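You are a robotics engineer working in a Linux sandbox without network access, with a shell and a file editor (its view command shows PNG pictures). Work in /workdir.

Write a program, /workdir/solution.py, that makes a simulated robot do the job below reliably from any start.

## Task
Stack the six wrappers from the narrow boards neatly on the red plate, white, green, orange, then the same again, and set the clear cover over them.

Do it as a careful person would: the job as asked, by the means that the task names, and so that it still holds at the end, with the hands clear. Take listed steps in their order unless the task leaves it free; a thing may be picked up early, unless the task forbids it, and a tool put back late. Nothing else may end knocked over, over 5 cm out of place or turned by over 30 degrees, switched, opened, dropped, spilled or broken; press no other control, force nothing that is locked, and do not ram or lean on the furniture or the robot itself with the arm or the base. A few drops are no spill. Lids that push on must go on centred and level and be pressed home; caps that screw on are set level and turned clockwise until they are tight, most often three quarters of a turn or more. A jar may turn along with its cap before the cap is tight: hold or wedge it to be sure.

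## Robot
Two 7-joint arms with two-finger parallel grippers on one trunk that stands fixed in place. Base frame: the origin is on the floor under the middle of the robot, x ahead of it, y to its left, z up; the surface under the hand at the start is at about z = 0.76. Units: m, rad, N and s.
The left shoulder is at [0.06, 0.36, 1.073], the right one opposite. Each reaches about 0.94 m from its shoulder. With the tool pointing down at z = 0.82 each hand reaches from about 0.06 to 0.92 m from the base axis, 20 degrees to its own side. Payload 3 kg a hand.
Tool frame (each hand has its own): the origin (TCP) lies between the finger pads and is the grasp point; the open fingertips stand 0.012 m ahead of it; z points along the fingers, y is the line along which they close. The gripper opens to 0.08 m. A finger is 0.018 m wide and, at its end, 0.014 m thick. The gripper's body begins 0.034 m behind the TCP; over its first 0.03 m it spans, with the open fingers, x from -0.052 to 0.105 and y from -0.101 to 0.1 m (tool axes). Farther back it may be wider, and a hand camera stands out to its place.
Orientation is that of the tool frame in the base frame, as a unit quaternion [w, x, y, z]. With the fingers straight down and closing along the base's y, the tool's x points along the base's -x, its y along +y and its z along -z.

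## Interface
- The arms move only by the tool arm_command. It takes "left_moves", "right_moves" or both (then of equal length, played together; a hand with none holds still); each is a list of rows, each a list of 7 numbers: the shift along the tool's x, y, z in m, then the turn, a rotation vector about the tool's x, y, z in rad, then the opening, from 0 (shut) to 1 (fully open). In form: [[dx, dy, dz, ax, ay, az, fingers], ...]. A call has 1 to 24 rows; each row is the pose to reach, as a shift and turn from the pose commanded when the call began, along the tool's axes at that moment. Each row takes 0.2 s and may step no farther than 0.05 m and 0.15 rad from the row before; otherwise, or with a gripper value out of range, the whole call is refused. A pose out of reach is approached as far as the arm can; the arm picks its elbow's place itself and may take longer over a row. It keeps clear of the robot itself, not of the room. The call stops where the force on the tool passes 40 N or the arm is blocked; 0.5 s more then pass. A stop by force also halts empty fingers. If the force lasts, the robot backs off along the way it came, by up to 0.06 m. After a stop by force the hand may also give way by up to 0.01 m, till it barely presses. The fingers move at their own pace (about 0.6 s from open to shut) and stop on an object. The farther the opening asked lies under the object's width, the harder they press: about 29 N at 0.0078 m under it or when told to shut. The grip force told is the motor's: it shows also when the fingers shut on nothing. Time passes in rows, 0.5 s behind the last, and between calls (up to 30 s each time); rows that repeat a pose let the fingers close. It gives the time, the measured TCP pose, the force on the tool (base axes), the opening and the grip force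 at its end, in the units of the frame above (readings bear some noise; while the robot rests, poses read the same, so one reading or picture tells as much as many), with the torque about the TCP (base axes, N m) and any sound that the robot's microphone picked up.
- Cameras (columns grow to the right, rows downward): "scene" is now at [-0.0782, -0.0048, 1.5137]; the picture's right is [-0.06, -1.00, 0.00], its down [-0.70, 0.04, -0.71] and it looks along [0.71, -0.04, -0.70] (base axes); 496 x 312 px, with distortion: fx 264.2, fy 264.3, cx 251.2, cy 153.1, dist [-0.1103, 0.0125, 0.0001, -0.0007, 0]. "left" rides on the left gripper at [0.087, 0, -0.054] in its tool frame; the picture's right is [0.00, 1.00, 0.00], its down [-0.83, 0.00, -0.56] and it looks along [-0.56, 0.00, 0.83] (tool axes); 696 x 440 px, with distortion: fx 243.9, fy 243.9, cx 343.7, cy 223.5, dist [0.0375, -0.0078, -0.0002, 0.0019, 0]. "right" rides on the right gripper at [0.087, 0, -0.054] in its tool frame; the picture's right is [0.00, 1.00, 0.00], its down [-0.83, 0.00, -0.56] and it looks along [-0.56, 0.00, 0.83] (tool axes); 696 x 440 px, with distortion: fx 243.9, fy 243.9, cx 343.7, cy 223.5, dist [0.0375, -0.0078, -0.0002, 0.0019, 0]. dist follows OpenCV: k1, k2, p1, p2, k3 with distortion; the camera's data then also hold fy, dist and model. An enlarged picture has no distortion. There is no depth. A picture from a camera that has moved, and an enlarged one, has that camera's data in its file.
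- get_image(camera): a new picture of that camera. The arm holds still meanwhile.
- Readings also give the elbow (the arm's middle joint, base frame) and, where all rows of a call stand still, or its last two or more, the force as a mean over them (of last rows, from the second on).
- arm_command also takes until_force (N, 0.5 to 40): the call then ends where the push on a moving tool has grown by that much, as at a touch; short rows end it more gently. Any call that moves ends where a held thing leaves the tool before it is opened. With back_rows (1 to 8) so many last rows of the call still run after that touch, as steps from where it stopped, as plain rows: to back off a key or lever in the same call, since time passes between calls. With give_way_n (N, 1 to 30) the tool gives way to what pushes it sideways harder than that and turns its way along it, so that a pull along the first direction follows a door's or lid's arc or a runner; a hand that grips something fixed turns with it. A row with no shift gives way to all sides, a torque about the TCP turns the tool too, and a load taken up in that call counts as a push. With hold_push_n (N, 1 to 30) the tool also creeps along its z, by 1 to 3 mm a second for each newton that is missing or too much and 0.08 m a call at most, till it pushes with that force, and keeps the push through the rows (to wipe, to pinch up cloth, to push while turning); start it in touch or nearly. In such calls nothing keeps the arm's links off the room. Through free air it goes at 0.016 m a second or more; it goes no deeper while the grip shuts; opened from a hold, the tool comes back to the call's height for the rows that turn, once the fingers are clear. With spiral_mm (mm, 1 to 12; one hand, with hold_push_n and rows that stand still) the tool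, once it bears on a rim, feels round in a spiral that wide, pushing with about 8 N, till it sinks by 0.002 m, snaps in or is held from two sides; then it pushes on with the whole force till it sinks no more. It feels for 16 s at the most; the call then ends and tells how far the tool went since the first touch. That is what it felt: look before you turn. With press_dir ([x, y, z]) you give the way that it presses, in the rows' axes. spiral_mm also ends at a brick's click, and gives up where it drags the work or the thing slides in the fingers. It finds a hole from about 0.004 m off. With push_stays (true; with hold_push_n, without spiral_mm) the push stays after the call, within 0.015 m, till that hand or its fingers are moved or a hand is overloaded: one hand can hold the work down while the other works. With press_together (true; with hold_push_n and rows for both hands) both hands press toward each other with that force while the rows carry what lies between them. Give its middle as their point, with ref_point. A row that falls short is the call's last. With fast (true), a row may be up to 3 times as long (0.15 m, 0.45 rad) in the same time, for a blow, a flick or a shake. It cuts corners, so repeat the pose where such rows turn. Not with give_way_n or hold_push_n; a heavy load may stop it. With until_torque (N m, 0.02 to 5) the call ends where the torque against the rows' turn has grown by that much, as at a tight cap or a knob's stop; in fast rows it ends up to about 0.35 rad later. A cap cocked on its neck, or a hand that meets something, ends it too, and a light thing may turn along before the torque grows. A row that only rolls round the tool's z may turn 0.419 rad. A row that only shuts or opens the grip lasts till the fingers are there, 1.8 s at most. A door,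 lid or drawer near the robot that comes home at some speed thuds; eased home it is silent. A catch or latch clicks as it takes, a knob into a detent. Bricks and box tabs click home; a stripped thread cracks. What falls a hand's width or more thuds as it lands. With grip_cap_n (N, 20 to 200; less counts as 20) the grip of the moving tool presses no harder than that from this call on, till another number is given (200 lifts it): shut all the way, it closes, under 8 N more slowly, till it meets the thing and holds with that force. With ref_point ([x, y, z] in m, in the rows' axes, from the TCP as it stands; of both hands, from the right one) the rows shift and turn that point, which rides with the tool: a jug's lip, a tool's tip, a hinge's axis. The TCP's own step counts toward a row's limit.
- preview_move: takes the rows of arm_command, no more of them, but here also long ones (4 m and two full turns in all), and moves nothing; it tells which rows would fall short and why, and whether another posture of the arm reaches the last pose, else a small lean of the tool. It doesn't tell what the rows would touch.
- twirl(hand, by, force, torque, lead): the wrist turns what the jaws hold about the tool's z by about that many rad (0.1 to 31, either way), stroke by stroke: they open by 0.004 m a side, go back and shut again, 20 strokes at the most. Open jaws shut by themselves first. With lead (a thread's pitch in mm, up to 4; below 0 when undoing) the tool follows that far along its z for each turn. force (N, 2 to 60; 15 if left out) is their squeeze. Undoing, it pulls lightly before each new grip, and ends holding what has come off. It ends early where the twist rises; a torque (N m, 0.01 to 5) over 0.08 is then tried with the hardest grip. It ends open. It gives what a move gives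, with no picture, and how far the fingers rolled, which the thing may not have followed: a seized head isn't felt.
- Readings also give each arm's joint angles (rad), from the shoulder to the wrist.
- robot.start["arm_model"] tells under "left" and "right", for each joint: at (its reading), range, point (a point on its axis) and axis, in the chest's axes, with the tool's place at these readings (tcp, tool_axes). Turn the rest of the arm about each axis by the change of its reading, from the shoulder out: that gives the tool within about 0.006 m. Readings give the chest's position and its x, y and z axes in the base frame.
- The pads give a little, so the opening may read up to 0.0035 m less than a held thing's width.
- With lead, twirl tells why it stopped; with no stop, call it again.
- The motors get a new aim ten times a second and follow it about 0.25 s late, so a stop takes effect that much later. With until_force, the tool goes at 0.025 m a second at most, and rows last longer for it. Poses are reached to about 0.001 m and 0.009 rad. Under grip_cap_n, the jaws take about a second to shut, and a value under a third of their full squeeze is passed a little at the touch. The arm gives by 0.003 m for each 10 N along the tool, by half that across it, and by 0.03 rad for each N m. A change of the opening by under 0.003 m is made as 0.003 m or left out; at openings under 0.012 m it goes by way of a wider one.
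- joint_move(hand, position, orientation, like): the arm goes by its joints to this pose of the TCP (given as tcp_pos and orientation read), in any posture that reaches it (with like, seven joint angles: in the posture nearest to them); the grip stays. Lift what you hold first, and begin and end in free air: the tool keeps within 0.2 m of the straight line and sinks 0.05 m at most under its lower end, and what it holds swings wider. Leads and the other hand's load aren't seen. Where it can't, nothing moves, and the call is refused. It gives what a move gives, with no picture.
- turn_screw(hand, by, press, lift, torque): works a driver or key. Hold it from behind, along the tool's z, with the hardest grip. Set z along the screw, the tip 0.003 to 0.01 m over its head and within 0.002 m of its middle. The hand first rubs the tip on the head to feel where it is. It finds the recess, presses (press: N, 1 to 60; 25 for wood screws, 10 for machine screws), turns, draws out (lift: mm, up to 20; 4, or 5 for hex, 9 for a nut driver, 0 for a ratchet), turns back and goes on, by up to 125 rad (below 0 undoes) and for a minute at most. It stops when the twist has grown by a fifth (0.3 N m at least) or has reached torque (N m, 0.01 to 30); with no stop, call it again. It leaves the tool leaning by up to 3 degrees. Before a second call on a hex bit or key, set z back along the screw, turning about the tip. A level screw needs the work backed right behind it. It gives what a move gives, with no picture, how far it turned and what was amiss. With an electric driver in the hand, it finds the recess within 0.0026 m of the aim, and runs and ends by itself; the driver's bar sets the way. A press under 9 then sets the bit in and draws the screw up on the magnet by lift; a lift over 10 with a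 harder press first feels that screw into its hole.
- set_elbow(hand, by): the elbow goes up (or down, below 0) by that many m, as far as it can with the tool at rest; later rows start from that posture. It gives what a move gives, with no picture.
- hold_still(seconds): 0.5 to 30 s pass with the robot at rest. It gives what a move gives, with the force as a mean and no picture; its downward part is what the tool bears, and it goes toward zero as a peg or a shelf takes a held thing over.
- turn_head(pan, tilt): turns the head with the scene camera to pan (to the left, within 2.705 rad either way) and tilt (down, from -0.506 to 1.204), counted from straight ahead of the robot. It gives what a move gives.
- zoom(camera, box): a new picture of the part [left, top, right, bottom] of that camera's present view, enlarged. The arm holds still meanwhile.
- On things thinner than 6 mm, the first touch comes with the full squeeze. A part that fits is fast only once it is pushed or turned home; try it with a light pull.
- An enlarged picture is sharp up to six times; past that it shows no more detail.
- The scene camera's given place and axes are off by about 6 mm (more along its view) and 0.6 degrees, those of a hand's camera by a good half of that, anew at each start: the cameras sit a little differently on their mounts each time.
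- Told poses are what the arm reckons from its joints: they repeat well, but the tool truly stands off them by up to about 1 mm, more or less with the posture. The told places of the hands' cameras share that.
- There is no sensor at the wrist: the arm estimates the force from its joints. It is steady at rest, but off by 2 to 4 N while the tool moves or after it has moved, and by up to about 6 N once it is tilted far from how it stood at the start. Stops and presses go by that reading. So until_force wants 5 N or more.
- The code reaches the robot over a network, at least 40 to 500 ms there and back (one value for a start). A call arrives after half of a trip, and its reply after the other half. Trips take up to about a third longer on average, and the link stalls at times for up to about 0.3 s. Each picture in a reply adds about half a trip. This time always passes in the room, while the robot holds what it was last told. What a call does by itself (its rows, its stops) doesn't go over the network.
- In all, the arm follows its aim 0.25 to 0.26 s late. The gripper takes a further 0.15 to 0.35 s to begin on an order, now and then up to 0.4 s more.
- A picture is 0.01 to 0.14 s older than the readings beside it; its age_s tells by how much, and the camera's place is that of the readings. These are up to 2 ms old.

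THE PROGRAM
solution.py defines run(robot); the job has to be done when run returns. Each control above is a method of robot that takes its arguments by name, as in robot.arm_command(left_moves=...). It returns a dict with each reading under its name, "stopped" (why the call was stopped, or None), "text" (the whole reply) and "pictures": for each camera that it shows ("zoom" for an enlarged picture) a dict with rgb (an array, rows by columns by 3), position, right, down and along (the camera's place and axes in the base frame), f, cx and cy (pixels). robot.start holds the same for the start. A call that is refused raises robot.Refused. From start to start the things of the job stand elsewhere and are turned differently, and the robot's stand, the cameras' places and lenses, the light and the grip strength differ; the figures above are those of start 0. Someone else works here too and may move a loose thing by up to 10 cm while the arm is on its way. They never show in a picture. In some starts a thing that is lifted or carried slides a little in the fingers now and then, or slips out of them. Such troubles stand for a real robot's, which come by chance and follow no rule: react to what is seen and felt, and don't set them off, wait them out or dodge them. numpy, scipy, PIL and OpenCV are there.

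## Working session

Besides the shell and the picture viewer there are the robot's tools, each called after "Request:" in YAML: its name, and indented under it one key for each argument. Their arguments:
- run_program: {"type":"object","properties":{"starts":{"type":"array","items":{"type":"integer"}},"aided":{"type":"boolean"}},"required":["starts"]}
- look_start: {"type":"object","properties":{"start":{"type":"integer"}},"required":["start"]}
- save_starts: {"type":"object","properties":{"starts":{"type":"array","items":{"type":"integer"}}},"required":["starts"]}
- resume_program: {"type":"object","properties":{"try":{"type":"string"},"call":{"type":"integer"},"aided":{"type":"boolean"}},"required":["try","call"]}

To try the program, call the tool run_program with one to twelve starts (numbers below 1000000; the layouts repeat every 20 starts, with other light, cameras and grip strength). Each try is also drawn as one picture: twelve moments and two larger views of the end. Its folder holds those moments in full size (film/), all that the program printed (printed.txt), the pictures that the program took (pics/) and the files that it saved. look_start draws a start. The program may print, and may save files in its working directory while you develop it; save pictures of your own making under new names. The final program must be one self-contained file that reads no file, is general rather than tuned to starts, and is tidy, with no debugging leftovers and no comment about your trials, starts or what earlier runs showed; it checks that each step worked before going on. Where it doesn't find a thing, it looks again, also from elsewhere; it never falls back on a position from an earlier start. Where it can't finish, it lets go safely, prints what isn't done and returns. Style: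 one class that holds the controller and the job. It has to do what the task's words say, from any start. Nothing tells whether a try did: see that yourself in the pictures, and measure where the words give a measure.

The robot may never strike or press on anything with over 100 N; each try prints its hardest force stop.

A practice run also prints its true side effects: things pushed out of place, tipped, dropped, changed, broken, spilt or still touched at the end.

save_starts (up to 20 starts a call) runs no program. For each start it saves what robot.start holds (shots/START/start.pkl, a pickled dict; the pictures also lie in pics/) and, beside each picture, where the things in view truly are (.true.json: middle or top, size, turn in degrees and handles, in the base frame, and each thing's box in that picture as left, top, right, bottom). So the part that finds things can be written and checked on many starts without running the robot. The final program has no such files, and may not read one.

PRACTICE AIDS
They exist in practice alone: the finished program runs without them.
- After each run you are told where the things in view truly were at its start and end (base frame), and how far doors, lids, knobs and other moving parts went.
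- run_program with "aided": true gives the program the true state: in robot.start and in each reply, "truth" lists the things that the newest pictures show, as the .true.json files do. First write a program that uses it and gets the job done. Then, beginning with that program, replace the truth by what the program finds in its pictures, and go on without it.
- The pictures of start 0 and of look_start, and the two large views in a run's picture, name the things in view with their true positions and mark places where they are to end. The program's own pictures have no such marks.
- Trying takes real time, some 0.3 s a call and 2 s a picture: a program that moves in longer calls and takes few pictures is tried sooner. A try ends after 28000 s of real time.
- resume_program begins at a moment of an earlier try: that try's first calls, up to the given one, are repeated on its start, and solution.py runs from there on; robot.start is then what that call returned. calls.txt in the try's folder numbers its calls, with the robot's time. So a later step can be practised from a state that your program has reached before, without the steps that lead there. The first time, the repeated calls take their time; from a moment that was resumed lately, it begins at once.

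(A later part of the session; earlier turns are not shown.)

```bash
cd /workdir && ls && ls dev && wc -l main.py && cat main.py | sed -n 1,420p
```

```text
__pycache__
dev
main.py
pics
runs
shots
solution.py
start0
__pycache__
aided_full.py
clean_v1.py
colplot.py
colstat.py
exp_cfg.py
exp_cover.py
exp_near.py
exp_roll.py
exp_sweep.py
heldstat.py
hook.py
ik.py
jstat.py
laid.py
layouts.py
lib.py
lib2.py
main_v1.py
main_v2.py
main_v3.py
mk.sh
mkexp.sh
mont.py
off.py
plate_test.py
reach.py
sim.py
sim2.py
summ.py
t1.py
t2.py
vis_test.py
767 main.py
"""Stack six dough wrappers on the red plate and set the clear cover over them.

A wrapper is taken by the edge that overhangs its board, carried hanging, and
rolled down onto the stack from its far edge. Wrappers cling to each other and
keep a crease, so they are never dragged on the stack or pinched from above.

An arm's pose is [x, y, z, yaw, lean_x, lean_y, opening]: the TCP, the turn
about the vertical, the way and angle by which the fingers lean from straight
down, and the gap between them.
"""
from types import SimpleNamespace

import cv2
import numpy as np
from scipy.optimize import least_squares
from scipy.spatial.transform import Rotation

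ORDER = ("white", "green", "orange") * 2

# The things, in metres.
TABLE = 0.76
BOARD_TOP, BOARD_WIDTH = TABLE + 0.02, 0.07
PLATE_FLOOR, PLATE_RIM, PLATE_RADIUS = TABLE + 0.008, TABLE + 0.019, 0.101
WRAPPER_RADIUS, WRAPPER_THICKNESS = 0.04, 0.0014
COVER_RADIUS, KNOB_RADIUS, KNOB_TOP = 0.057, 0.012, TABLE + 0.056
COVER_RISE = 0.009  # how much higher the cover stands on the plate than on the table

# The robot.
UP = np.array([0.0, 0.0, 1.0])
SIDE = {"left": 1, "right": -1}
SHOULDER = {hand: np.array([0.06, 0.36 * side, 1.073]) for hand, side in SIDE.items()}
CAMERA = np.array([0.087, 0.0, -0.054])
FULL_OPENING, FINGERTIP = 0.08, 0.012
ARM_SPAN = 0.712  # from shoulder to wrist, the elbow not quite straight

# The way of working.
GRIP_LEAN, GRIP_OPENING = np.radians(32), 0.03
KNOB_LEANS, KNOB_OPENING = np.radians([32, 44]), 0.06  # more lean reaches farther, less is easier close by
CARRY_HEIGHT, SWING_HEIGHT = TABLE + 0.135, TABLE + 0.22
# Joint angles for reaching straight ahead: the elbow outward; close by, the wrist away from the shoulder.
FAR_POSTURE = np.array([-1.0, 0.9, 1.1, 2.1, -1.3, 0.9, 0.9])
NEAR_POSTURE = np.array([-1.7, 0.6, 1.4, 2.7, -2.3, 0.3, 1.5])
# Fingertip while a wrapper is rolled down: behind its far edge, above its bed, lean in degrees.
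ROLL = ((0.0005, 0.077, 32), (0.008, 0.069, 32), (0.0205, 0.060, 32), (0.0335, 0.051, 31),
        (0.045, 0.041, 29), (0.054, 0.030, 27), (0.061, 0.021, 24), (0.066, 0.012, 22))
SETTLING = 0.001  # how far a wrapper's far edge creeps on as it flattens


class WrapperJob:
    """Controls both arms and does the job; a step that cannot be done raises RuntimeError."""

    def __init__(self, robot):
        self.robot = robot
        self.reading = robot.start
        self.pose = {hand: np.r_[np.zeros(6), robot.start[hand + "_finger_gap"]] for hand in SIDE}
        self.pose = {hand: self.measured(hand) for hand in SIDE}
        self.mount = {camera: np.zeros(6) for camera in (*SIDE, "scene")}
        self.wrappers, self.emptied, self.failed_grips = [], [], []
        self.plate = self.knob = self.taken = None
        self.stacked, self.off_centre, self.knob_lean = 0, np.zeros(3), KNOB_LEANS[0]

    # ------------------------------------------------------------------ geometry

    @staticmethod
    def unit(angle):
        return np.stack([np.cos(angle), np.sin(angle), np.zeros_like(angle)], -1)

    @staticmethod
    def at(point, height):
        return np.array([point[0], point[1], height])

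    @staticmethod
    def apart(a, b):
        return np.hypot(a[0] - b[0], a[1] - b[1])

    @staticmethod
    def bearing(hand, point):
        return np.arctan2(point[1] - SHOULDER[hand][1], point[0] - SHOULDER[hand][0])

    @staticmethod
    def axes(pose):
        turn = Rotation.from_rotvec([pose[5], -pose[4], 0]) * Rotation.from_rotvec(pose[3] * UP)
        return turn.as_matrix() @ np.diag([-1.0, 1.0, -1.0])

    @staticmethod
    def shifted(pose, shift=0.0, opening=None):
        return np.r_[pose[:3] + shift, pose[3:6], pose[6] if opening is None else opening]

    def raised(self, pose, height):
        return self.shifted(pose, max(height - pose[2], 0) * UP)

    def leaning(self, point, heading, turn, lean, opening, anchor=(0, 0, 0)):
        """The pose that leans towards heading and has its anchor (tool axes) at the point."""
        pose = np.r_[point, heading + turn, lean * self.unit(heading)[:2], opening]
        return self.shifted(pose, -self.axes(pose) @ anchor)

    def edge_pose(self, hand, tip, heading, lean, opening):
        """One finger above the other, the inner tip of the lower one at tip."""
        anchor = (0, -SIDE[hand] * opening / 2, FINGERTIP)
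        return self.leaning(tip, heading, -SIDE[hand] * np.pi / 2, lean, opening, anchor)

    def knob_pose(self, hand, point, opening, anchor=(0, 0, 0.003)):
        """Fingers side by side, the camera on top; by default the middle of the pads at the point."""
        heading = self.bearing(hand, point)
        return self.leaning(point, heading, -SIDE[hand] * np.pi, self.knob_lean, opening, anchor)

    def stretch(self, hand, pose):
        """The distance from shoulder to wrist that the pose needs."""
        along = self.axes(pose)[:, 2]
        span = pose[:3] - 0.207 * along - SHOULDER[hand]
        return np.hypot(span @ along, np.linalg.norm(np.cross(span, along)) - 0.088)

    # -------------------------------------------------------------------- motion

    def measured(self, hand):
        """The measured pose, with the commanded opening."""
        turn = Rotation.from_quat(np.roll(self.reading[hand + "_orientation"], -1)).as_matrix()
        along = turn[:, 2]
        lean = along[:2] / np.sinc(np.arccos(min(1.0, -along[2])) / np.pi)
        camera_side = Rotation.from_rotvec([-lean[1], lean[0], 0]).apply(turn[:, 0])
        yaw, known = np.arctan2(-camera_side[1], -camera_side[0]), self.pose[hand]
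        yaw += 2 * np.pi * np.round((known[3] - yaw) / (2 * np.pi))
        return np.r_[self.reading[hand + "_tcp_pos"], yaw, lean, known[6]]

    def gap(self, hand):
        return self.reading[hand + "_finger_gap"]

    def arrived(self, hand):
        error = self.measured(hand) - self.pose[hand]
        close = np.linalg.norm(error[:3]) < 0.004 and np.linalg.norm(error[3:6]) < 0.03
        return close and not self.reading["stopped"]

    def rows(self, hand, poses):
        start = self.pose[hand]
        back = self.axes(start).T
        return [[*(back @ (pose[:3] - start[:3])).tolist(),
                 *Rotation.from_matrix(back @ self.axes(pose)).as_rotvec().tolist(),
                 float(np.clip(pose[6] / FULL_OPENING, 0, 1))] for pose in poses]

    def move(self, hand, *way, step=0.04, ease=False, **options):
        """Go through the poses; tells whether the last one was reached."""
        poses, last = [], self.pose[hand]
        for pose in way:
            change = pose - last
            turn = abs(change[3]) + np.hypot(*change[4:6])
            count = max(np.linalg.norm(change[:3]) / step, turn / 0.13, 1)
            share = np.linspace(0, 1, int(np.ceil(count * (1.5 if ease else 1))) + 1)[1:]
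            poses += [last + change * s for s in (share ** 2 * (3 - 2 * share) if ease else share)]
            last = pose
        for first in range(0, len(poses), 24):
            part = poses[first:first + 24]
            options[hand + "_moves"] = self.rows(hand, part)
            self.reading = self.robot.arm_command(**options)
            self.pose[hand] = part[-1]
            if not self.arrived(hand):
                self.pose[hand] = self.measured(hand)
                return False
        return True

    def set_fingers(self, hand, opening):
        self.move(hand, *[self.shifted(self.pose[hand], opening=opening)] * 4)

    def swing(self, hand, goal, posture):
        """Go by the joints, to end in the posture nearest to the given one."""
        bearing = self.bearing(hand, goal)
        like = posture + SIDE[hand] * np.array([-bearing, 0, 0, 0, 0, 0, goal[3] - bearing])
        orientation = np.roll(Rotation.from_matrix(self.axes(goal)).as_quat(), 1)
        try:
            self.reading = self.robot.joint_move(hand=hand, position=goal[:3].tolist(),
                                                 orientation=orientation.tolist(), like=like.tolist())
        except self.robot.Refused as why:
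            self.debug("refused", None, why)
            return
        self.pose[hand] = self.shifted(goal, opening=self.pose[hand][6])
        if not self.arrived(hand):
            self.pose[hand] = self.measured(hand)

    def travel(self, hand, goal, cramped=False):
        """Bring an empty hand to a pose in free air, rising first and sinking last; tells whether it got there."""
        too_near = max(0.54 - self.apart(goal, SHOULDER[hand]), 0) * self.unit(self.bearing(hand, goal))
        for attempt in range(2):
            if attempt or self.apart(self.pose[hand], goal) > 0.15:
                self.move(hand, self.raised(self.pose[hand], SWING_HEIGHT))
                self.swing(hand, self.raised(self.shifted(goal, too_near), SWING_HEIGHT), FAR_POSTURE)
            if too_near.any() and bool(attempt) != cramped:
                self.swing(hand, self.raised(goal, CARRY_HEIGHT), NEAR_POSTURE)
            height = max(self.pose[hand][2], goal[2], TABLE + 0.11)
            if self.move(hand, self.raised(self.pose[hand], height), self.raised(goal, height), goal, goal):
                return True
        return False

    def carry(self, hand, goal, cramped=False):
        """Bring a held thing gently to a pose in free air; by the joints if the arm is cramped or falls short."""
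        if cramped or not (self.move(hand, goal, ease=True) or self.reading["stopped"]):
            above = self.shifted(goal, 0.07 * UP)
            self.move(hand, self.raised(self.pose[hand], above[2]), step=0.02, ease=True)
            self.swing(hand, above, FAR_POSTURE)
            self.move(hand, goal, step=0.02, ease=True)

    def park(self, hand):
        place = np.array([0.58, 0.58 * SIDE[hand], 1.02])
        goal = self.leaning(place, 0.0, -SIDE[hand] * 1.2, 0.0, FULL_OPENING)
        if np.linalg.norm(self.pose[hand] - goal) > 0.02 and not self.travel(hand, goal):
            raise RuntimeError(f"the {hand} arm does not get out of the way")

    def make_room_for(self, hand):
        self.park("left" if hand == "right" else "right")

    # -------------------------------------------------------------------- vision

    def look(self, camera):
        picture = self.robot.get_image(camera=camera)["pictures"][camera]
        return self.view_of(picture, camera)

    def view_of(self, picture, camera):
        """A picture with its colour cast taken out, the fingers blanked and the camera's true place."""
        rgb = cv2.GaussianBlur(picture["rgb"].astype(np.float32) + 4, (0, 0), 0.6)
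        level = rgb.mean(2)
        tint = rgb / level[..., None]
        grey = (np.ptp(tint, axis=2) < 0.3) & (level > 40) & (level < 200)
        if grey.any():
            rgb /= np.median(tint[grey], 0)
        frame = np.stack([picture["right"], picture["down"], picture["along"]], 1)
        mount = self.mount[camera]
        view = SimpleNamespace(picture=picture, rgb=rgb, origin=picture["position"] + frame @ mount[:3],
                               frame=frame @ Rotation.from_rotvec(mount[3:]).as_matrix())
        if camera in SIDE:
            pose, hidden = self.measured(camera), np.zeros(level.shape, np.uint8)
            sections = ((0.015, -0.003, 0.017), (-0.008, -0.003, 0.019), (-0.04, 0.008, 0.036))
            for side in (1, -1):
                rings = [[(x, side * (self.gap(camera) / 2 + y), z) for x in (-0.013, 0.013) for y in span]
                         for z, *span in sections]
                for corners in (rings[0] + rings[1], rings[1] + rings[2]):
                    pixels = self.project(view, pose[:3] + np.array(corners) @ self.axes(pose).T)
                    cv2.fillConvexPoly(hidden, cv2.convexHull(pixels.astype(np.int32)), 1)
            rgb[hidden > 0] = np.nan
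        return view

    @staticmethod
    def project(view, points):
        picture, local = view.picture, (points - view.origin) @ view.frame
        k1, k2, p1, p2, k3 = picture["dist"]
        x, y = (local[..., axis] / np.maximum(local[..., 2], 1e-3) for axis in (0, 1))
        r2 = x * x + y * y
        gain = 1 + r2 * (k1 + r2 * (k2 + r2 * k3))
        column = picture["cx"] + picture["f"] * (x * gain + 2 * p1 * x * y + p2 * (r2 + 2 * x * x))
        row = picture["cy"] + picture["fy"] * (y * gain + 2 * p2 * x * y + p1 * (r2 + 2 * y * y))
        return np.where((r2 < 5)[..., None], np.stack([column, row], -1), -9).astype(np.float32)

    def colours(self, view, points):
        """Log ratios red/green and green/blue, and the brightness, at the points; NaN where unseen."""
        rgb = cv2.remap(view.rgb, self.project(view, points), None, cv2.INTER_LINEAR,
                        borderValue=(np.nan,) * 3)
        return np.stack([np.log(rgb[..., 0] / rgb[..., 1]), np.log(rgb[..., 1] / rgb[..., 2]),
                         rgb.max(-1)], -1)

    @staticmethod
    def likeness(colours, name):
        """Above zero where the colour is the named one, below zero where it is not."""
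        red, yellow, bright = np.moveaxis(colours, -1, 0)
        return np.min({
            "white": (0.17 - np.hypot(red - 0.01, yellow - 0.04), (bright - 70) / 400),
            "green": (-red - 0.12, yellow - 0.3),
            "orange": (yellow - 0.65 * red - 0.22, red + 0.02, 0.7 - red),
            "yellowish": (yellow - 0.15,),
            "brown": (red - 0.13, 0.55 - red, yellow - 0.1, 0.46 - yellow),
            "red": (red - yellow - 0.5, 0.35 - yellow),
            "blue": (-red - yellow - 0.5, (bright - 40) / 100),
        }[name], 0)

    def top_view(self, view, centre, half, cell=0.002):
        """A level grid of points round the centre, and their colours."""
        ticks = np.arange(-half, half, cell)
        points = centre + np.stack(np.broadcast_arrays(ticks[:, None], ticks, 0.0), -1)
        return points, self.colours(view, points)

    def spots(self, view, name, centre, half, inner, outer, least):
        """Places, best first, that have the colour between the inner radii and lack it between the outer."""
        cell = 0.002 if half < 0.3 else 0.003
        points, colours = self.top_view(view, centre, half + outer[1], cell)
        votes = np.nan_to_num(np.sign(self.likeness(colours, name))).astype(np.float32)
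        reach = int(outer[1] / cell)
        radius = cell * np.hypot(*np.mgrid[-reach:reach + 1, -reach:reach + 1])
        rings = [(radius >= low) & (radius <= high) for low, high in (inner, outer)]
        score = cv2.filter2D(votes, -1, (rings[0] / rings[0].sum() - rings[1] / rings[1].sum()) / 2)
        sight = view.origin - points
        score[np.linalg.norm(sight, axis=-1) > 3 * sight[..., 2]] = 0  # too flat a view to place things
        found = []
        while score.max() > least and len(found) < 12:
            found.append(points[np.unravel_index(score.argmax(), score.shape)])
            score[np.linalg.norm(points - found[-1], axis=-1) < outer[1]] = 0
        return found

    def outline(self, view, centre, radii, margin, angles=np.radians(np.arange(0, 360, 4))):
        """Where rays about the centre first leave the region with a margin above zero; and the colours beyond."""
        rays = self.unit(angles)
        colours = self.colours(view, centre + radii[:, None] * rays[:, None])
        values = margin(colours)
        entered = np.maximum.accumulate(values > 0, axis=1)
        first = (entered & ~(values > 0)).argmax(1)
        beyond = colours[np.arange(len(rays)), np.minimum(first + 6, len(radii) - 1)]
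        keep = np.flatnonzero((first > 0) & np.isfinite(beyond[:, 0]))
        last_in, first_out = values[keep, first[keep] - 1], values[keep, first[keep]]
        reach = radii[first[keep]] + (radii[1] - radii[0]) * first_out / (last_in - first_out)
        good = np.isfinite(reach)
        return (centre + reach[:, None] * rays[keep])[good], beyond[keep][good]

    @staticmethod
    def fit_round(points, centre, radius, least, slack=0.01, squarish=False):
        """The circle or rounded square near the given one that at least so many points lie on, or None."""
        def misfit(x):
            dx, dy = (points[:, :2] - x[:2]).T
            angle = 4 * np.arctan2(dy, dx)
            bulge = x[3] * np.cos(angle) + x[4] * np.sin(angle) if squarish else 0
            return np.r_[np.hypot(dx, dy) - x[2] - bulge, (x[2] - radius) * 0.001 / slack]

        if len(points) < least:
            return None
        x = np.r_[centre[:2], radius, np.zeros(2 * squarish)]
        tolerance = 0.003 if squarish else 0.0015
        for scale in (3 * tolerance, tolerance / 2):
            x = least_squares(misfit, x, loss="cauchy", f_scale=scale, x_scale=0.001).x
        support = np.sum(abs(misfit(x)[:-1]) < tolerance)
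        if support < least or abs(x[2] / radius - 1) > 0.25:
            return None
        return SimpleNamespace(centre=np.r_[x[:2], centre[2]], radius=x[2], support=support)

    def wrapper_outline(self, view, colour, centre, **where):
        radii = np.arange(0.015, 0.062, 0.0005)
        return self.outline(view, centre, radii, lambda seen: self.likeness(seen, colour), **where)

    def find_wrappers(self, view, colour, near, half):
        """The wrappers of that colour that lie on a board, with the way into the board and their overhang."""
        found, near = [], self.at(near, BOARD_TOP + WRAPPER_THICKNESS / 2)
        for spot in self.spots(view, colour, near, half, (0, 0.034), (0.046, 0.054), 0.4):
            points, beyond = self.wrapper_outline(view, colour, spot)
            wrapper = self.fit_round(points[self.likeness(beyond, "brown") > 0], spot, WRAPPER_RADIUS, 28)
            if wrapper is None or abs(wrapper.radius - WRAPPER_RADIUS) > 0.005:
                continue
            points, colours = self.top_view(view, wrapper.centre, 0.16)
            wood = points[self.likeness(colours, "brown") > 0] - wrapper.centre
            headings = np.radians(np.arange(-70, 71))
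            offsets = np.arange(0.015, 0.08, 0.001)
            depths = np.sort(self.unit(headings) @ wood.T, axis=1)
            counts = np.array([np.searchsorted(depth, offsets) for depth in depths])
            far_edge = 2 * counts[:, 4:-4] - counts[:, :-8] - counts[:, 8:]
            heading, offset = np.unravel_index(far_edge.argmax(), far_edge.shape)
            wrapper.colour, wrapper.heading = colour, headings[heading]
            wrapper.overhang = wrapper.radius + offsets[offset + 4] - BOARD_WIDTH
            found.append(wrapper)
        return found

    def find_plate(self, view, near, half):
        """The middle of the plate, from its rim; the expected place is tried last, for a plate half hidden."""
        near, radii = self.at(near, PLATE_RIM), np.arange(0.14, 0.07, -0.0005)
        for centre in self.spots(view, "red", near, half, (0.06, 0.09), (0.112, 0.13), 0.3) + [near]:
            for _ in range(2):
                points, _ = self.outline(view, centre, radii, lambda seen: -self.likeness(seen, "red"))
                plate = self.fit_round(points, centre, PLATE_RADIUS, 25, slack=0.001, squarish=True)
                if plate is None:
                    break
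                centre = plate.centre
            else:
                return centre
        return None

    def find_stack(self, view, near):
        """The middle of the stack; the full one is told by its top's hue, which also shows through the cover."""
        centre = self.at(near, PLATE_FLOOR + self.stacked * WRAPPER_THICKNESS / 2)
        name, sign = ("yellowish", 1) if self.stacked == len(ORDER) else ("red", -1)
        points, _ = self.outline(view, centre, np.arange(0.015, 0.07, 0.0005),
                                 lambda seen: sign * self.likeness(seen, name))
        stack = self.fit_round(points, centre, WRAPPER_RADIUS + 0.001, 35)
        return stack and stack.centre

    def find_knob(self, view, near, half):
        found = self.spots(view, "blue", self.at(near, KNOB_TOP - 0.008), half, (0, 0.008), (0.028, 0.036), 0.5)
        return self.at(found[0], KNOB_TOP) if found else None

    def measure_knob(self, view, near):
        """The middle of the knob's top, seen from straight above; its size tells its height."""
        points, _ = self.outline(view, near, np.arange(0.001, 0.025, 0.0003),
                                 lambda seen: self.likeness(seen, "blue"))
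        top = self.fit_round(points, near, KNOB_RADIUS, 45)
        return top and view.origin + (top.centre - view.origin) * KNOB_RADIUS / top.radius

    def vantage_views(self):
        """Views of the work area from ever more places."""
        for hand in SIDE:
            self.park(hand)
        yield from (self.look(camera) for camera in ("scene", *SIDE))
        for ahead, turn in ((0.5, 0.0), (0.65, -1.0), (0.42, -0.5)):
            for hand, across in (("left", 0.15), ("right", -0.2), ("right", -0.5)):
                self.make_room_for(hand)
                place = np.array([ahead, across, 1.05])
                self.travel(hand, self.leaning(place, 0.0, turn * SIDE[hand], 0.0, FULL_OPENING))
                yield self.look(hand)

    def survey(self):
        """Find the plate, the cover and the wrappers that are still to be stacked."""
        middle, wanted = np.array([0.65, -0.2, TABLE]), ORDER[self.stacked:]
        self.wrappers, plate, knob = [], None, None
        for view in self.vantage_views():
            plate = self.find_plate(view, middle, 0.5) if plate is None else plate
            knob = self.find_knob(view, middle, 0.6) if knob is None else knob
            for colour in set(wanted):
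                self.wrappers += [new for new in self.find_wrappers(view, colour, middle, 0.7)
                                  if all(self.apart(new.centre, old.centre) > 0.05 for old in self.wrappers)]
            seen = [wrapper.colour for wrapper in self.wrappers]
            if plate is not None and knob is not None and all(seen.count(c) >= wanted.count(c) for c in wanted):
                break
        if plate is None:
            raise RuntimeError("the red plate is not to be seen")
        self.plate, self.knob = plate, knob

    def sight_plate(self, view):
        """Measure the plate anew; tells whether it is in the view."""
        plate = self.find_plate(view, self.plate, 0.15)
        self.plate = self.plate if plate is None else plate
        return plate is not None
```

```bash
cd /workdir && sed -n 420,767p main.py
```

```text
        return plate is not None

    def sight_stack(self, view):
        """Measure the plate anew, and where the stack lies on it; tells whether the plate is in the view."""
        if not self.sight_plate(view):
            return False
        stack = self.find_stack(view, self.bed()) if self.stacked else None
        self.off_centre = self.off_centre if stack is None else stack - self.plate
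        return True

    def calibrate(self, hand):
        """Find how the hand's camera sits on its mount, from several views of the same wrappers."""
        marks = sorted(self.wrappers, key=lambda wrapper: -SIDE[hand] * wrapper.centre[1])[:3]
        middle = np.mean([mark.centre for mark in marks], 0)
        heading, sights = self.bearing(hand, middle), []
        self.make_room_for(hand)
        # Turn and lean of the hand, and how far the camera stands behind and above the wrappers.
        for turn, lean, behind, above in ((0.3, 0.0, 0.07, 0.16), (-0.7, 0.0, 0.09, 0.26),
                                          (-1.6, 0.5, 0.08, 0.18), (-2.7, 0.5, 0.04, 0.22)):
            turn *= SIDE[hand]
            eye = middle - behind * self.unit(heading + turn) + above * UP
            self.travel(hand, self.leaning(eye, heading, turn, lean, FULL_OPENING, CAMERA))
            view = self.look(hand)
            for index, mark in enumerate(marks):
                for seen in self.find_wrappers(view, mark.colour, mark.centre, 0.02):
                    sights.append((index, view.origin, view.frame, (seen.centre - view.origin) @ view.frame))

        def misfit(x):
            turn, errors = Rotation.from_rotvec(x[3:6]).as_matrix(), [x[:3] / 0.004, x[3:6] / 0.006]
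            for index, origin, frame, ray in sights:
                origin, ray = origin + frame @ x[:3], frame @ turn @ ray
                hit = origin + ray * (middle[2] - origin[2]) / ray[2]
                errors.append((hit[:2] - x[6 + 2 * index:8 + 2 * index]) / 0.0005)
            return np.concatenate(errors)

        start = np.r_[np.zeros(6), np.ravel([mark.centre[:2] for mark in marks])]
        fit = least_squares(misfit, start, loss="soft_l1", f_scale=2.0, x_scale=0.001)
        if len(sights) < 7 or np.percentile(abs(fit.fun[6:]), 85) > 3:
            return False
        self.mount[hand] += fit.x[:6]
        return True

    # ------------------------------------------------------------------ wrappers

    def bed(self):
        """The middle of the surface that the next wrapper is to lie on."""
        return self.at(self.plate + self.off_centre, PLATE_FLOOR + self.stacked * WRAPPER_THICKNESS)

    def grip_pose(self, hand, wrapper, heading, under, height):
        """The open hand with its lower fingertip so far under the wrapper's edge."""
        tip = wrapper.centre + (under - wrapper.radius) * self.unit(heading)
        return self.edge_pose(hand, self.at(tip, height), heading, GRIP_LEAN, GRIP_OPENING)

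    def roll_poses(self, hand, bed, heading):
        return [self.edge_pose(hand, bed + (WRAPPER_RADIUS - behind) * self.unit(heading) + above * UP,
                               heading, np.radians(lean), 0.0) for behind, above, lean in ROLL]

    def plan_grip(self, wrapper):
        """The cost, hand and heading of the best grip: both places in reach, free table under the hand."""
        options, bed = [], self.bed()
        obstacles = [(self.plate, 0.115)] + [(self.knob, COVER_RADIUS)] * (self.knob is not None)
        for hand in SIDE:
            at_plate = self.stretch(hand, self.roll_poses(hand, bed, self.bearing(hand, bed))[0])
            for slant in (0.0, 0.2, -0.2, 0.35, -0.35):
                heading = wrapper.heading + slant
                at_board = self.stretch(hand, self.grip_pose(hand, wrapper, heading, 0.0, BOARD_TOP))
                room = min(self.apart(wrapper.centre - behind * self.unit(heading), place) - radius
                           for behind in (0.11, 0.15) for place, radius in obstacles)
                failures = sum(other == hand and self.apart(place, wrapper.centre) < 0.02
                               and abs(way - heading) < 0.1 for other, place, way in self.failed_grips)
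                cost = (max(at_board, at_plate, 0.62) + 0.05 * abs(slant) + 0.02 * at_board
                        + 3 * max(0.04 - room, 0) + 0.03 * failures)
                options.append((cost, hand, heading))
        return min(options)

    def hover_over(self, colour):
        """Bring the best hand over a wrapper of that colour until it sees it where it expects it."""
        for _ in range(6):
            choices = [wrapper for wrapper in self.wrappers if wrapper.colour == colour]
            if not choices:
                break
            known = min(choices, key=self.plan_grip)
            _, hand, heading = self.plan_grip(known)
            self.make_room_for(hand)
            over = self.grip_pose(hand, known, heading, -0.006, TABLE + 0.11)
            if not self.travel(hand, over, cramped=self.apart(over, SHOULDER[hand]) < 0.45):
                self.failed_grips.append((hand, known.centre, heading))
                continue
            found = self.find_wrappers(self.look(hand), colour, known.centre, 0.13)
            if not found:
                self.survey()
                continue
            seen = min(found, key=lambda wrapper: self.apart(wrapper.centre, known.centre))
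            self.wrappers = [seen if wrapper is known else wrapper for wrapper in self.wrappers]
            _, best, new_heading = self.plan_grip(seen)
            if best == hand and self.apart(seen.centre, known.centre) < 0.02 and abs(new_heading - heading) < 0.25:
                return seen, hand, new_heading
        raise RuntimeError(f"no {colour} wrapper is to be seen and reached on the boards")

    def holds_wrapper(self, hand):
        return self.pose[hand][6] == 0 and 0.0004 < self.gap(hand) < 0.008

    def grip_edge(self, hand, wrapper, heading):
        """Slip a finger under the overhang, raise the edge, pinch it and peel the wrapper off."""
        inward, low = self.unit(heading), BOARD_TOP - 0.0095
        depth = min(0.006, wrapper.overhang - 0.005)
        beside, under = (self.grip_pose(hand, wrapper, heading, way, low) for way in (-0.006, depth))
        edge_up = self.shifted(under, 0.001 * inward + 0.008 * UP)
        if not (self.move(hand, self.shifted(beside, 0.03 * UP), step=0.025)
                and self.move(hand, beside, beside, under, edge_up, step=0.005, until_force=12)):
            self.move(hand, self.shifted(self.pose[hand], 0.005 * (UP - 2 * inward)))
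            return False
        self.move(hand, *[self.shifted(edge_up, -0.004 * share * inward, GRIP_OPENING * (1 - share))
                          for share in (0.25, 0.5, 0.75, 1, 1, 1, 1)])
        if self.holds_wrapper(hand):
            way = ((0.006, 0.025), (0.02, 0.06), (0.025, CARRY_HEIGHT - BOARD_TOP))
            self.move(hand, *[self.shifted(self.pose[hand], on * inward + up * UP) for on, up in way], step=0.015)
        return self.holds_wrapper(hand)

    def take_wrapper(self, colour):
        for _ in range(6):
            self.taken, hand, heading = self.hover_over(colour)
            if self.grip_edge(hand, self.taken, heading):
                self.wrappers = [wrapper for wrapper in self.wrappers if wrapper is not self.taken]
                self.emptied.append(self.taken.centre)
                return hand
            self.failed_grips.append((hand, self.taken.centre, heading))
            self.set_fingers(hand, GRIP_OPENING)
        raise RuntimeError(f"the {colour} wrapper does not stay in the fingers")

    def find_bed(self, hand, cramped):
        """Carry the wrapper over the plate and look for the place to lay it; None if it is lost."""
        for attempt, higher in enumerate((0.0, 0.0, 0.05, 0.12, 0.2)):
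            bed = self.bed()
            heading = self.bearing(hand, bed)
            over = self.raised(self.roll_poses(hand, bed, heading)[0], CARRY_HEIGHT + higher)
            self.carry(hand, self.shifted(over, -0.02 * self.unit(heading)), cramped and not attempt)
            if not self.holds_wrapper(hand):
                return None
            if self.sight_stack(self.look(hand)) and self.apart(self.bed(), bed) < 0.025:
                return self.bed()
        raise RuntimeError("the red plate is not to be seen")

    def lay_wrapper(self, hand):
        """Roll the wrapper down; while it is off the middle, peel it up again and aim anew."""
        aim, cramped = np.zeros(3), self.apart(self.pose[hand], SHOULDER[hand]) < 0.52
        for tolerance in (0.0045, 0.0045, 0.005, 0.006, 0.008, 0.01):
            bed = self.find_bed(hand, cramped)
            if bed is None:
                return False
            heading = self.bearing(hand, bed)
            way = self.roll_poses(hand, bed + aim, heading)
            rolled = self.move(hand, way[0], way[0], step=0.015) and self.move(hand, *way[1:], step=0.008)
            if not self.holds_wrapper(hand):
                return False
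            cramped = not rolled
            view, top = self.look(hand), bed + WRAPPER_THICKNESS / 2 * UP
            far_side = heading + np.radians(np.arange(-70, 71, 2))
            points, _ = self.wrapper_outline(view, self.taken.colour, top, angles=far_side)
            lying = self.fit_round(points, top, WRAPPER_RADIUS, 32, slack=1e-5)
            plate = self.find_plate(view, self.plate, 0.15)
            self.debug("held", view, lying, bed, heading, aim, plate)
            if rolled and (plate is None or self.apart(plate, self.plate) < 0.012):
                onward = self.unit(heading)
                error = self.at(lying.centre - bed, 0.0) + SETTLING * onward if lying else 0.009 * onward
                if np.linalg.norm(error) < tolerance:
                    self.release_wrapper(hand, heading)
                    return True
                aim = aim - 0.6 * error * bool(lying)
            back = [pose for pose in way[::-1] if pose[2] > self.pose[hand][2] + 0.002]
            self.move(hand, *back, self.shifted(way[0], 0.02 * UP), step=0.008)
        raise RuntimeError(f"the {self.taken.colour} wrapper does not come to lie on the middle of the stack")

    def release_wrapper(self, hand, heading):
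        """Open and draw the lower finger out from under the edge."""
        pose, onward = self.shifted(self.pose[hand], opening=0.02), self.unit(heading)
        way = ((0, 0), (0, 0), (0, 0), (-0.004, 0.003), (-0.008, 0.01), (-0.008, 0.04), (0.03, 0.1))
        self.move(hand, *[self.shifted(pose, on * onward + up * UP) for on, up in way])

    def lies_on_stack(self, hand, colour):
        """Whether a wrapper of that colour covers the whole middle of the stack."""
        for _ in range(3):
            view = self.look(hand)
            top = self.bed() + WRAPPER_THICKNESS * UP
            ring = top + np.array([0.026, 0.03])[:, None, None] * self.unit(np.radians(np.arange(0, 360, 4)))
            share = np.mean(self.likeness(self.colours(view, ring), colour) > 0)
            self.debug("laid", view, share, top, colour)
            if share > 0.85:
                return True
            self.sight_plate(view)
            self.move(hand, self.shifted(self.pose[hand], 0.03 * UP))
        return False

    def stack_wrapper(self, colour):
        hand = self.take_wrapper(colour)
        if not self.lay_wrapper(hand):
            raise RuntimeError(f"the {colour} wrapper slipped out of the fingers")
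        if not self.lies_on_stack(hand, colour):
            raise RuntimeError(f"the {colour} wrapper does not lie neatly on the stack")
        self.stacked += 1
        if self.stacked == len(ORDER):
            self.sight_stack(self.look(hand))

    # --------------------------------------------------------------------- cover

    def debug(self, *what):
        pass

    def hover_over_knob(self, hand):
        """Bring the camera straight over the knob and measure it; gives the view, or None if it is not there."""
        for above in (0.17, 0.135, 0.135, 0.135):
            self.travel(hand, self.knob_pose(hand, self.knob + above * UP, KNOB_OPENING, CAMERA))
            view = self.look(hand)
            spot = self.find_knob(view, self.knob, 0.14)
            if spot is None:
                break
            knob = self.measure_knob(view, self.at(spot, self.knob[2]))
            self.debug("knob", view, spot, knob)
            steady = knob is not None and self.apart(knob, self.knob) < 0.006
            self.knob = knob if steady else spot
            if steady and above < 0.15:
                return view
        return None

    def holds_cover(self, hand):
        return self.pose[hand][6] == 0 and abs(self.gap(hand) - 2 * KNOB_RADIUS) < 0.005

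    def plan_cover(self, present):
        """The hand to take the cover; and, where no arm spans the whole way, a free place to pass it on at."""
        def stretch(hand, *places):
            return max(self.stretch(hand, self.knob_pose(hand, self.at(place, KNOB_TOP - 0.008), 0.0))
                       for place in places)

        hands = sorted(SIDE, key=lambda hand: stretch(hand, self.knob, self.bed()) - 0.1 * (hand == present))
        for lean in KNOB_LEANS:
            self.knob_lean = lean
            for hand in hands:
                if stretch(hand, self.knob, self.bed()) < ARM_SPAN:
                    return hand, None
        nearest = min(SIDE, key=lambda hand: stretch(hand, self.knob))
        for distance in np.arange(0.04, 0.2, 0.02):
            for place in self.knob + distance * self.unit(np.radians(np.arange(0, 360, 15))):
                if (all(stretch(hand, place) < ARM_SPAN - 0.02 for hand in SIDE)
                        and self.apart(place, self.plate) > 0.18
                        and all(self.apart(place, board) > 0.14 for board in self.emptied)):
                    return nearest, self.at(place, KNOB_TOP)
        return nearest, None

    def take_cover(self, hand):
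        grip = self.knob_pose(hand, self.knob - 0.008 * UP, KNOB_OPENING)
        if not (self.move(hand, self.shifted(grip, 0.025 * UP), step=0.02)
                and self.move(hand, grip, step=0.005, until_force=12)):
            return False
        self.set_fingers(hand, 0.0)
        if self.holds_cover(hand):
            self.move(hand, self.knob_pose(hand, self.at(self.knob, KNOB_TOP + 0.035), 0.0), step=0.015)
        return self.holds_cover(hand)

    def lower_cover(self, hand, knob):
        """Carry the cover until its knob is over the given place, lower it to a touch and open."""
        seat = self.knob_pose(hand, knob - 0.008 * UP, 0.0)
        self.carry(hand, self.shifted(seat, 0.034 * UP))
        self.move(hand, self.shifted(seat, 0.02 * UP), step=0.015, until_force=12)
        if self.holds_cover(hand):
            self.move(hand, self.shifted(seat, -0.006 * UP), step=0.003, until_force=6)
        self.set_fingers(hand, KNOB_OPENING)
        self.knob = self.at(self.pose[hand], knob[2])

    def set_cover(self, hand):
        """Carry the cover over the stack and, once the plate is seen to be there, put it down."""
        for back, higher in ((0.0, 0.0), (0.0, 0.0), (0.08, 0.03), (0.0, 0.0), (0.12, 0.08), (0.0, 0.0)):
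            over = self.at(self.bed(), KNOB_TOP + 0.035 + higher) - back * self.unit(self.bearing(hand, self.bed()))
            self.carry(hand, self.knob_pose(hand, over, 0.0))
            if not self.holds_cover(hand):
                self.knob = self.at(self.pose[hand], KNOB_TOP)
                break
            seen = self.sight_plate(self.look(hand))
            self.debug("cover over", None, self.plate, seen)
            if seen and self.apart(self.bed(), over) < 0.02:
                self.lower_cover(hand, self.at(self.bed(), KNOB_TOP + COVER_RISE))
                break

    def cover_stack(self):
        """Take the cover and set it down, until it is seen to stand over the stack."""
        hand = None
        for _ in range(10):
            if self.knob is None:
                self.survey()
            if self.knob is None:
                raise RuntimeError("the cover is not to be seen")
            hand, _ = self.plan_cover(hand)
            self.make_room_for(hand)
            view = self.hover_over_knob(hand)
            if view is None or (self.apart(self.knob, self.plate) < 0.06 and not self.sight_stack(view)):
                self.knob = None
                continue
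            if self.apart(self.knob, self.bed()) < 0.007:
                return
            best, halfway = self.plan_cover(hand)
            if hand == best and self.take_cover(hand):
                if halfway is None:
                    self.set_cover(hand)
                else:
                    self.lower_cover(hand, halfway)
            self.let_go(hand)
        raise RuntimeError("the cover does not come to stand over the stack")

    # ----------------------------------------------------------------------- job

    def work(self):
        self.survey()
        for hand in SIDE:
            for _ in range(3):
                if not self.wrappers or self.calibrate(hand):
                    break
                self.survey()
        for colour in ORDER:
            self.stack_wrapper(colour)
        self.cover_stack()

    def let_go(self, hand):
        """Put down whatever the hand still holds where it was taken from, and open."""
        if self.holds_cover(hand):
            self.lower_cover(hand, self.knob)
        elif self.holds_wrapper(hand):
            way = self.roll_poses(hand, self.taken.centre, self.taken.heading)
            self.move(hand, *[self.raised(pose, CARRY_HEIGHT) for pose in (self.pose[hand], way[0])], step=0.015)
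            self.move(hand, *way, step=0.008, until_force=12)
            self.release_wrapper(hand, self.taken.heading)
        elif self.pose[hand][6] == 0:
            self.set_fingers(hand, KNOB_OPENING)

    def run(self):
        try:
            self.work()
            print("Done: six wrappers are stacked on the plate under the cover.")
        except (RuntimeError, self.robot.Refused) as trouble:
            print(f"Not done: {trouble}. {self.stacked} of {len(ORDER)} wrappers are stacked.")
        for hand in SIDE:
            try:
                self.let_go(hand)
                self.park(hand)
            except (RuntimeError, self.robot.Refused) as trouble:
                print(f"The {hand} arm is not parked: {trouble}.")


def run(robot):
    WrapperJob(robot).run()
```

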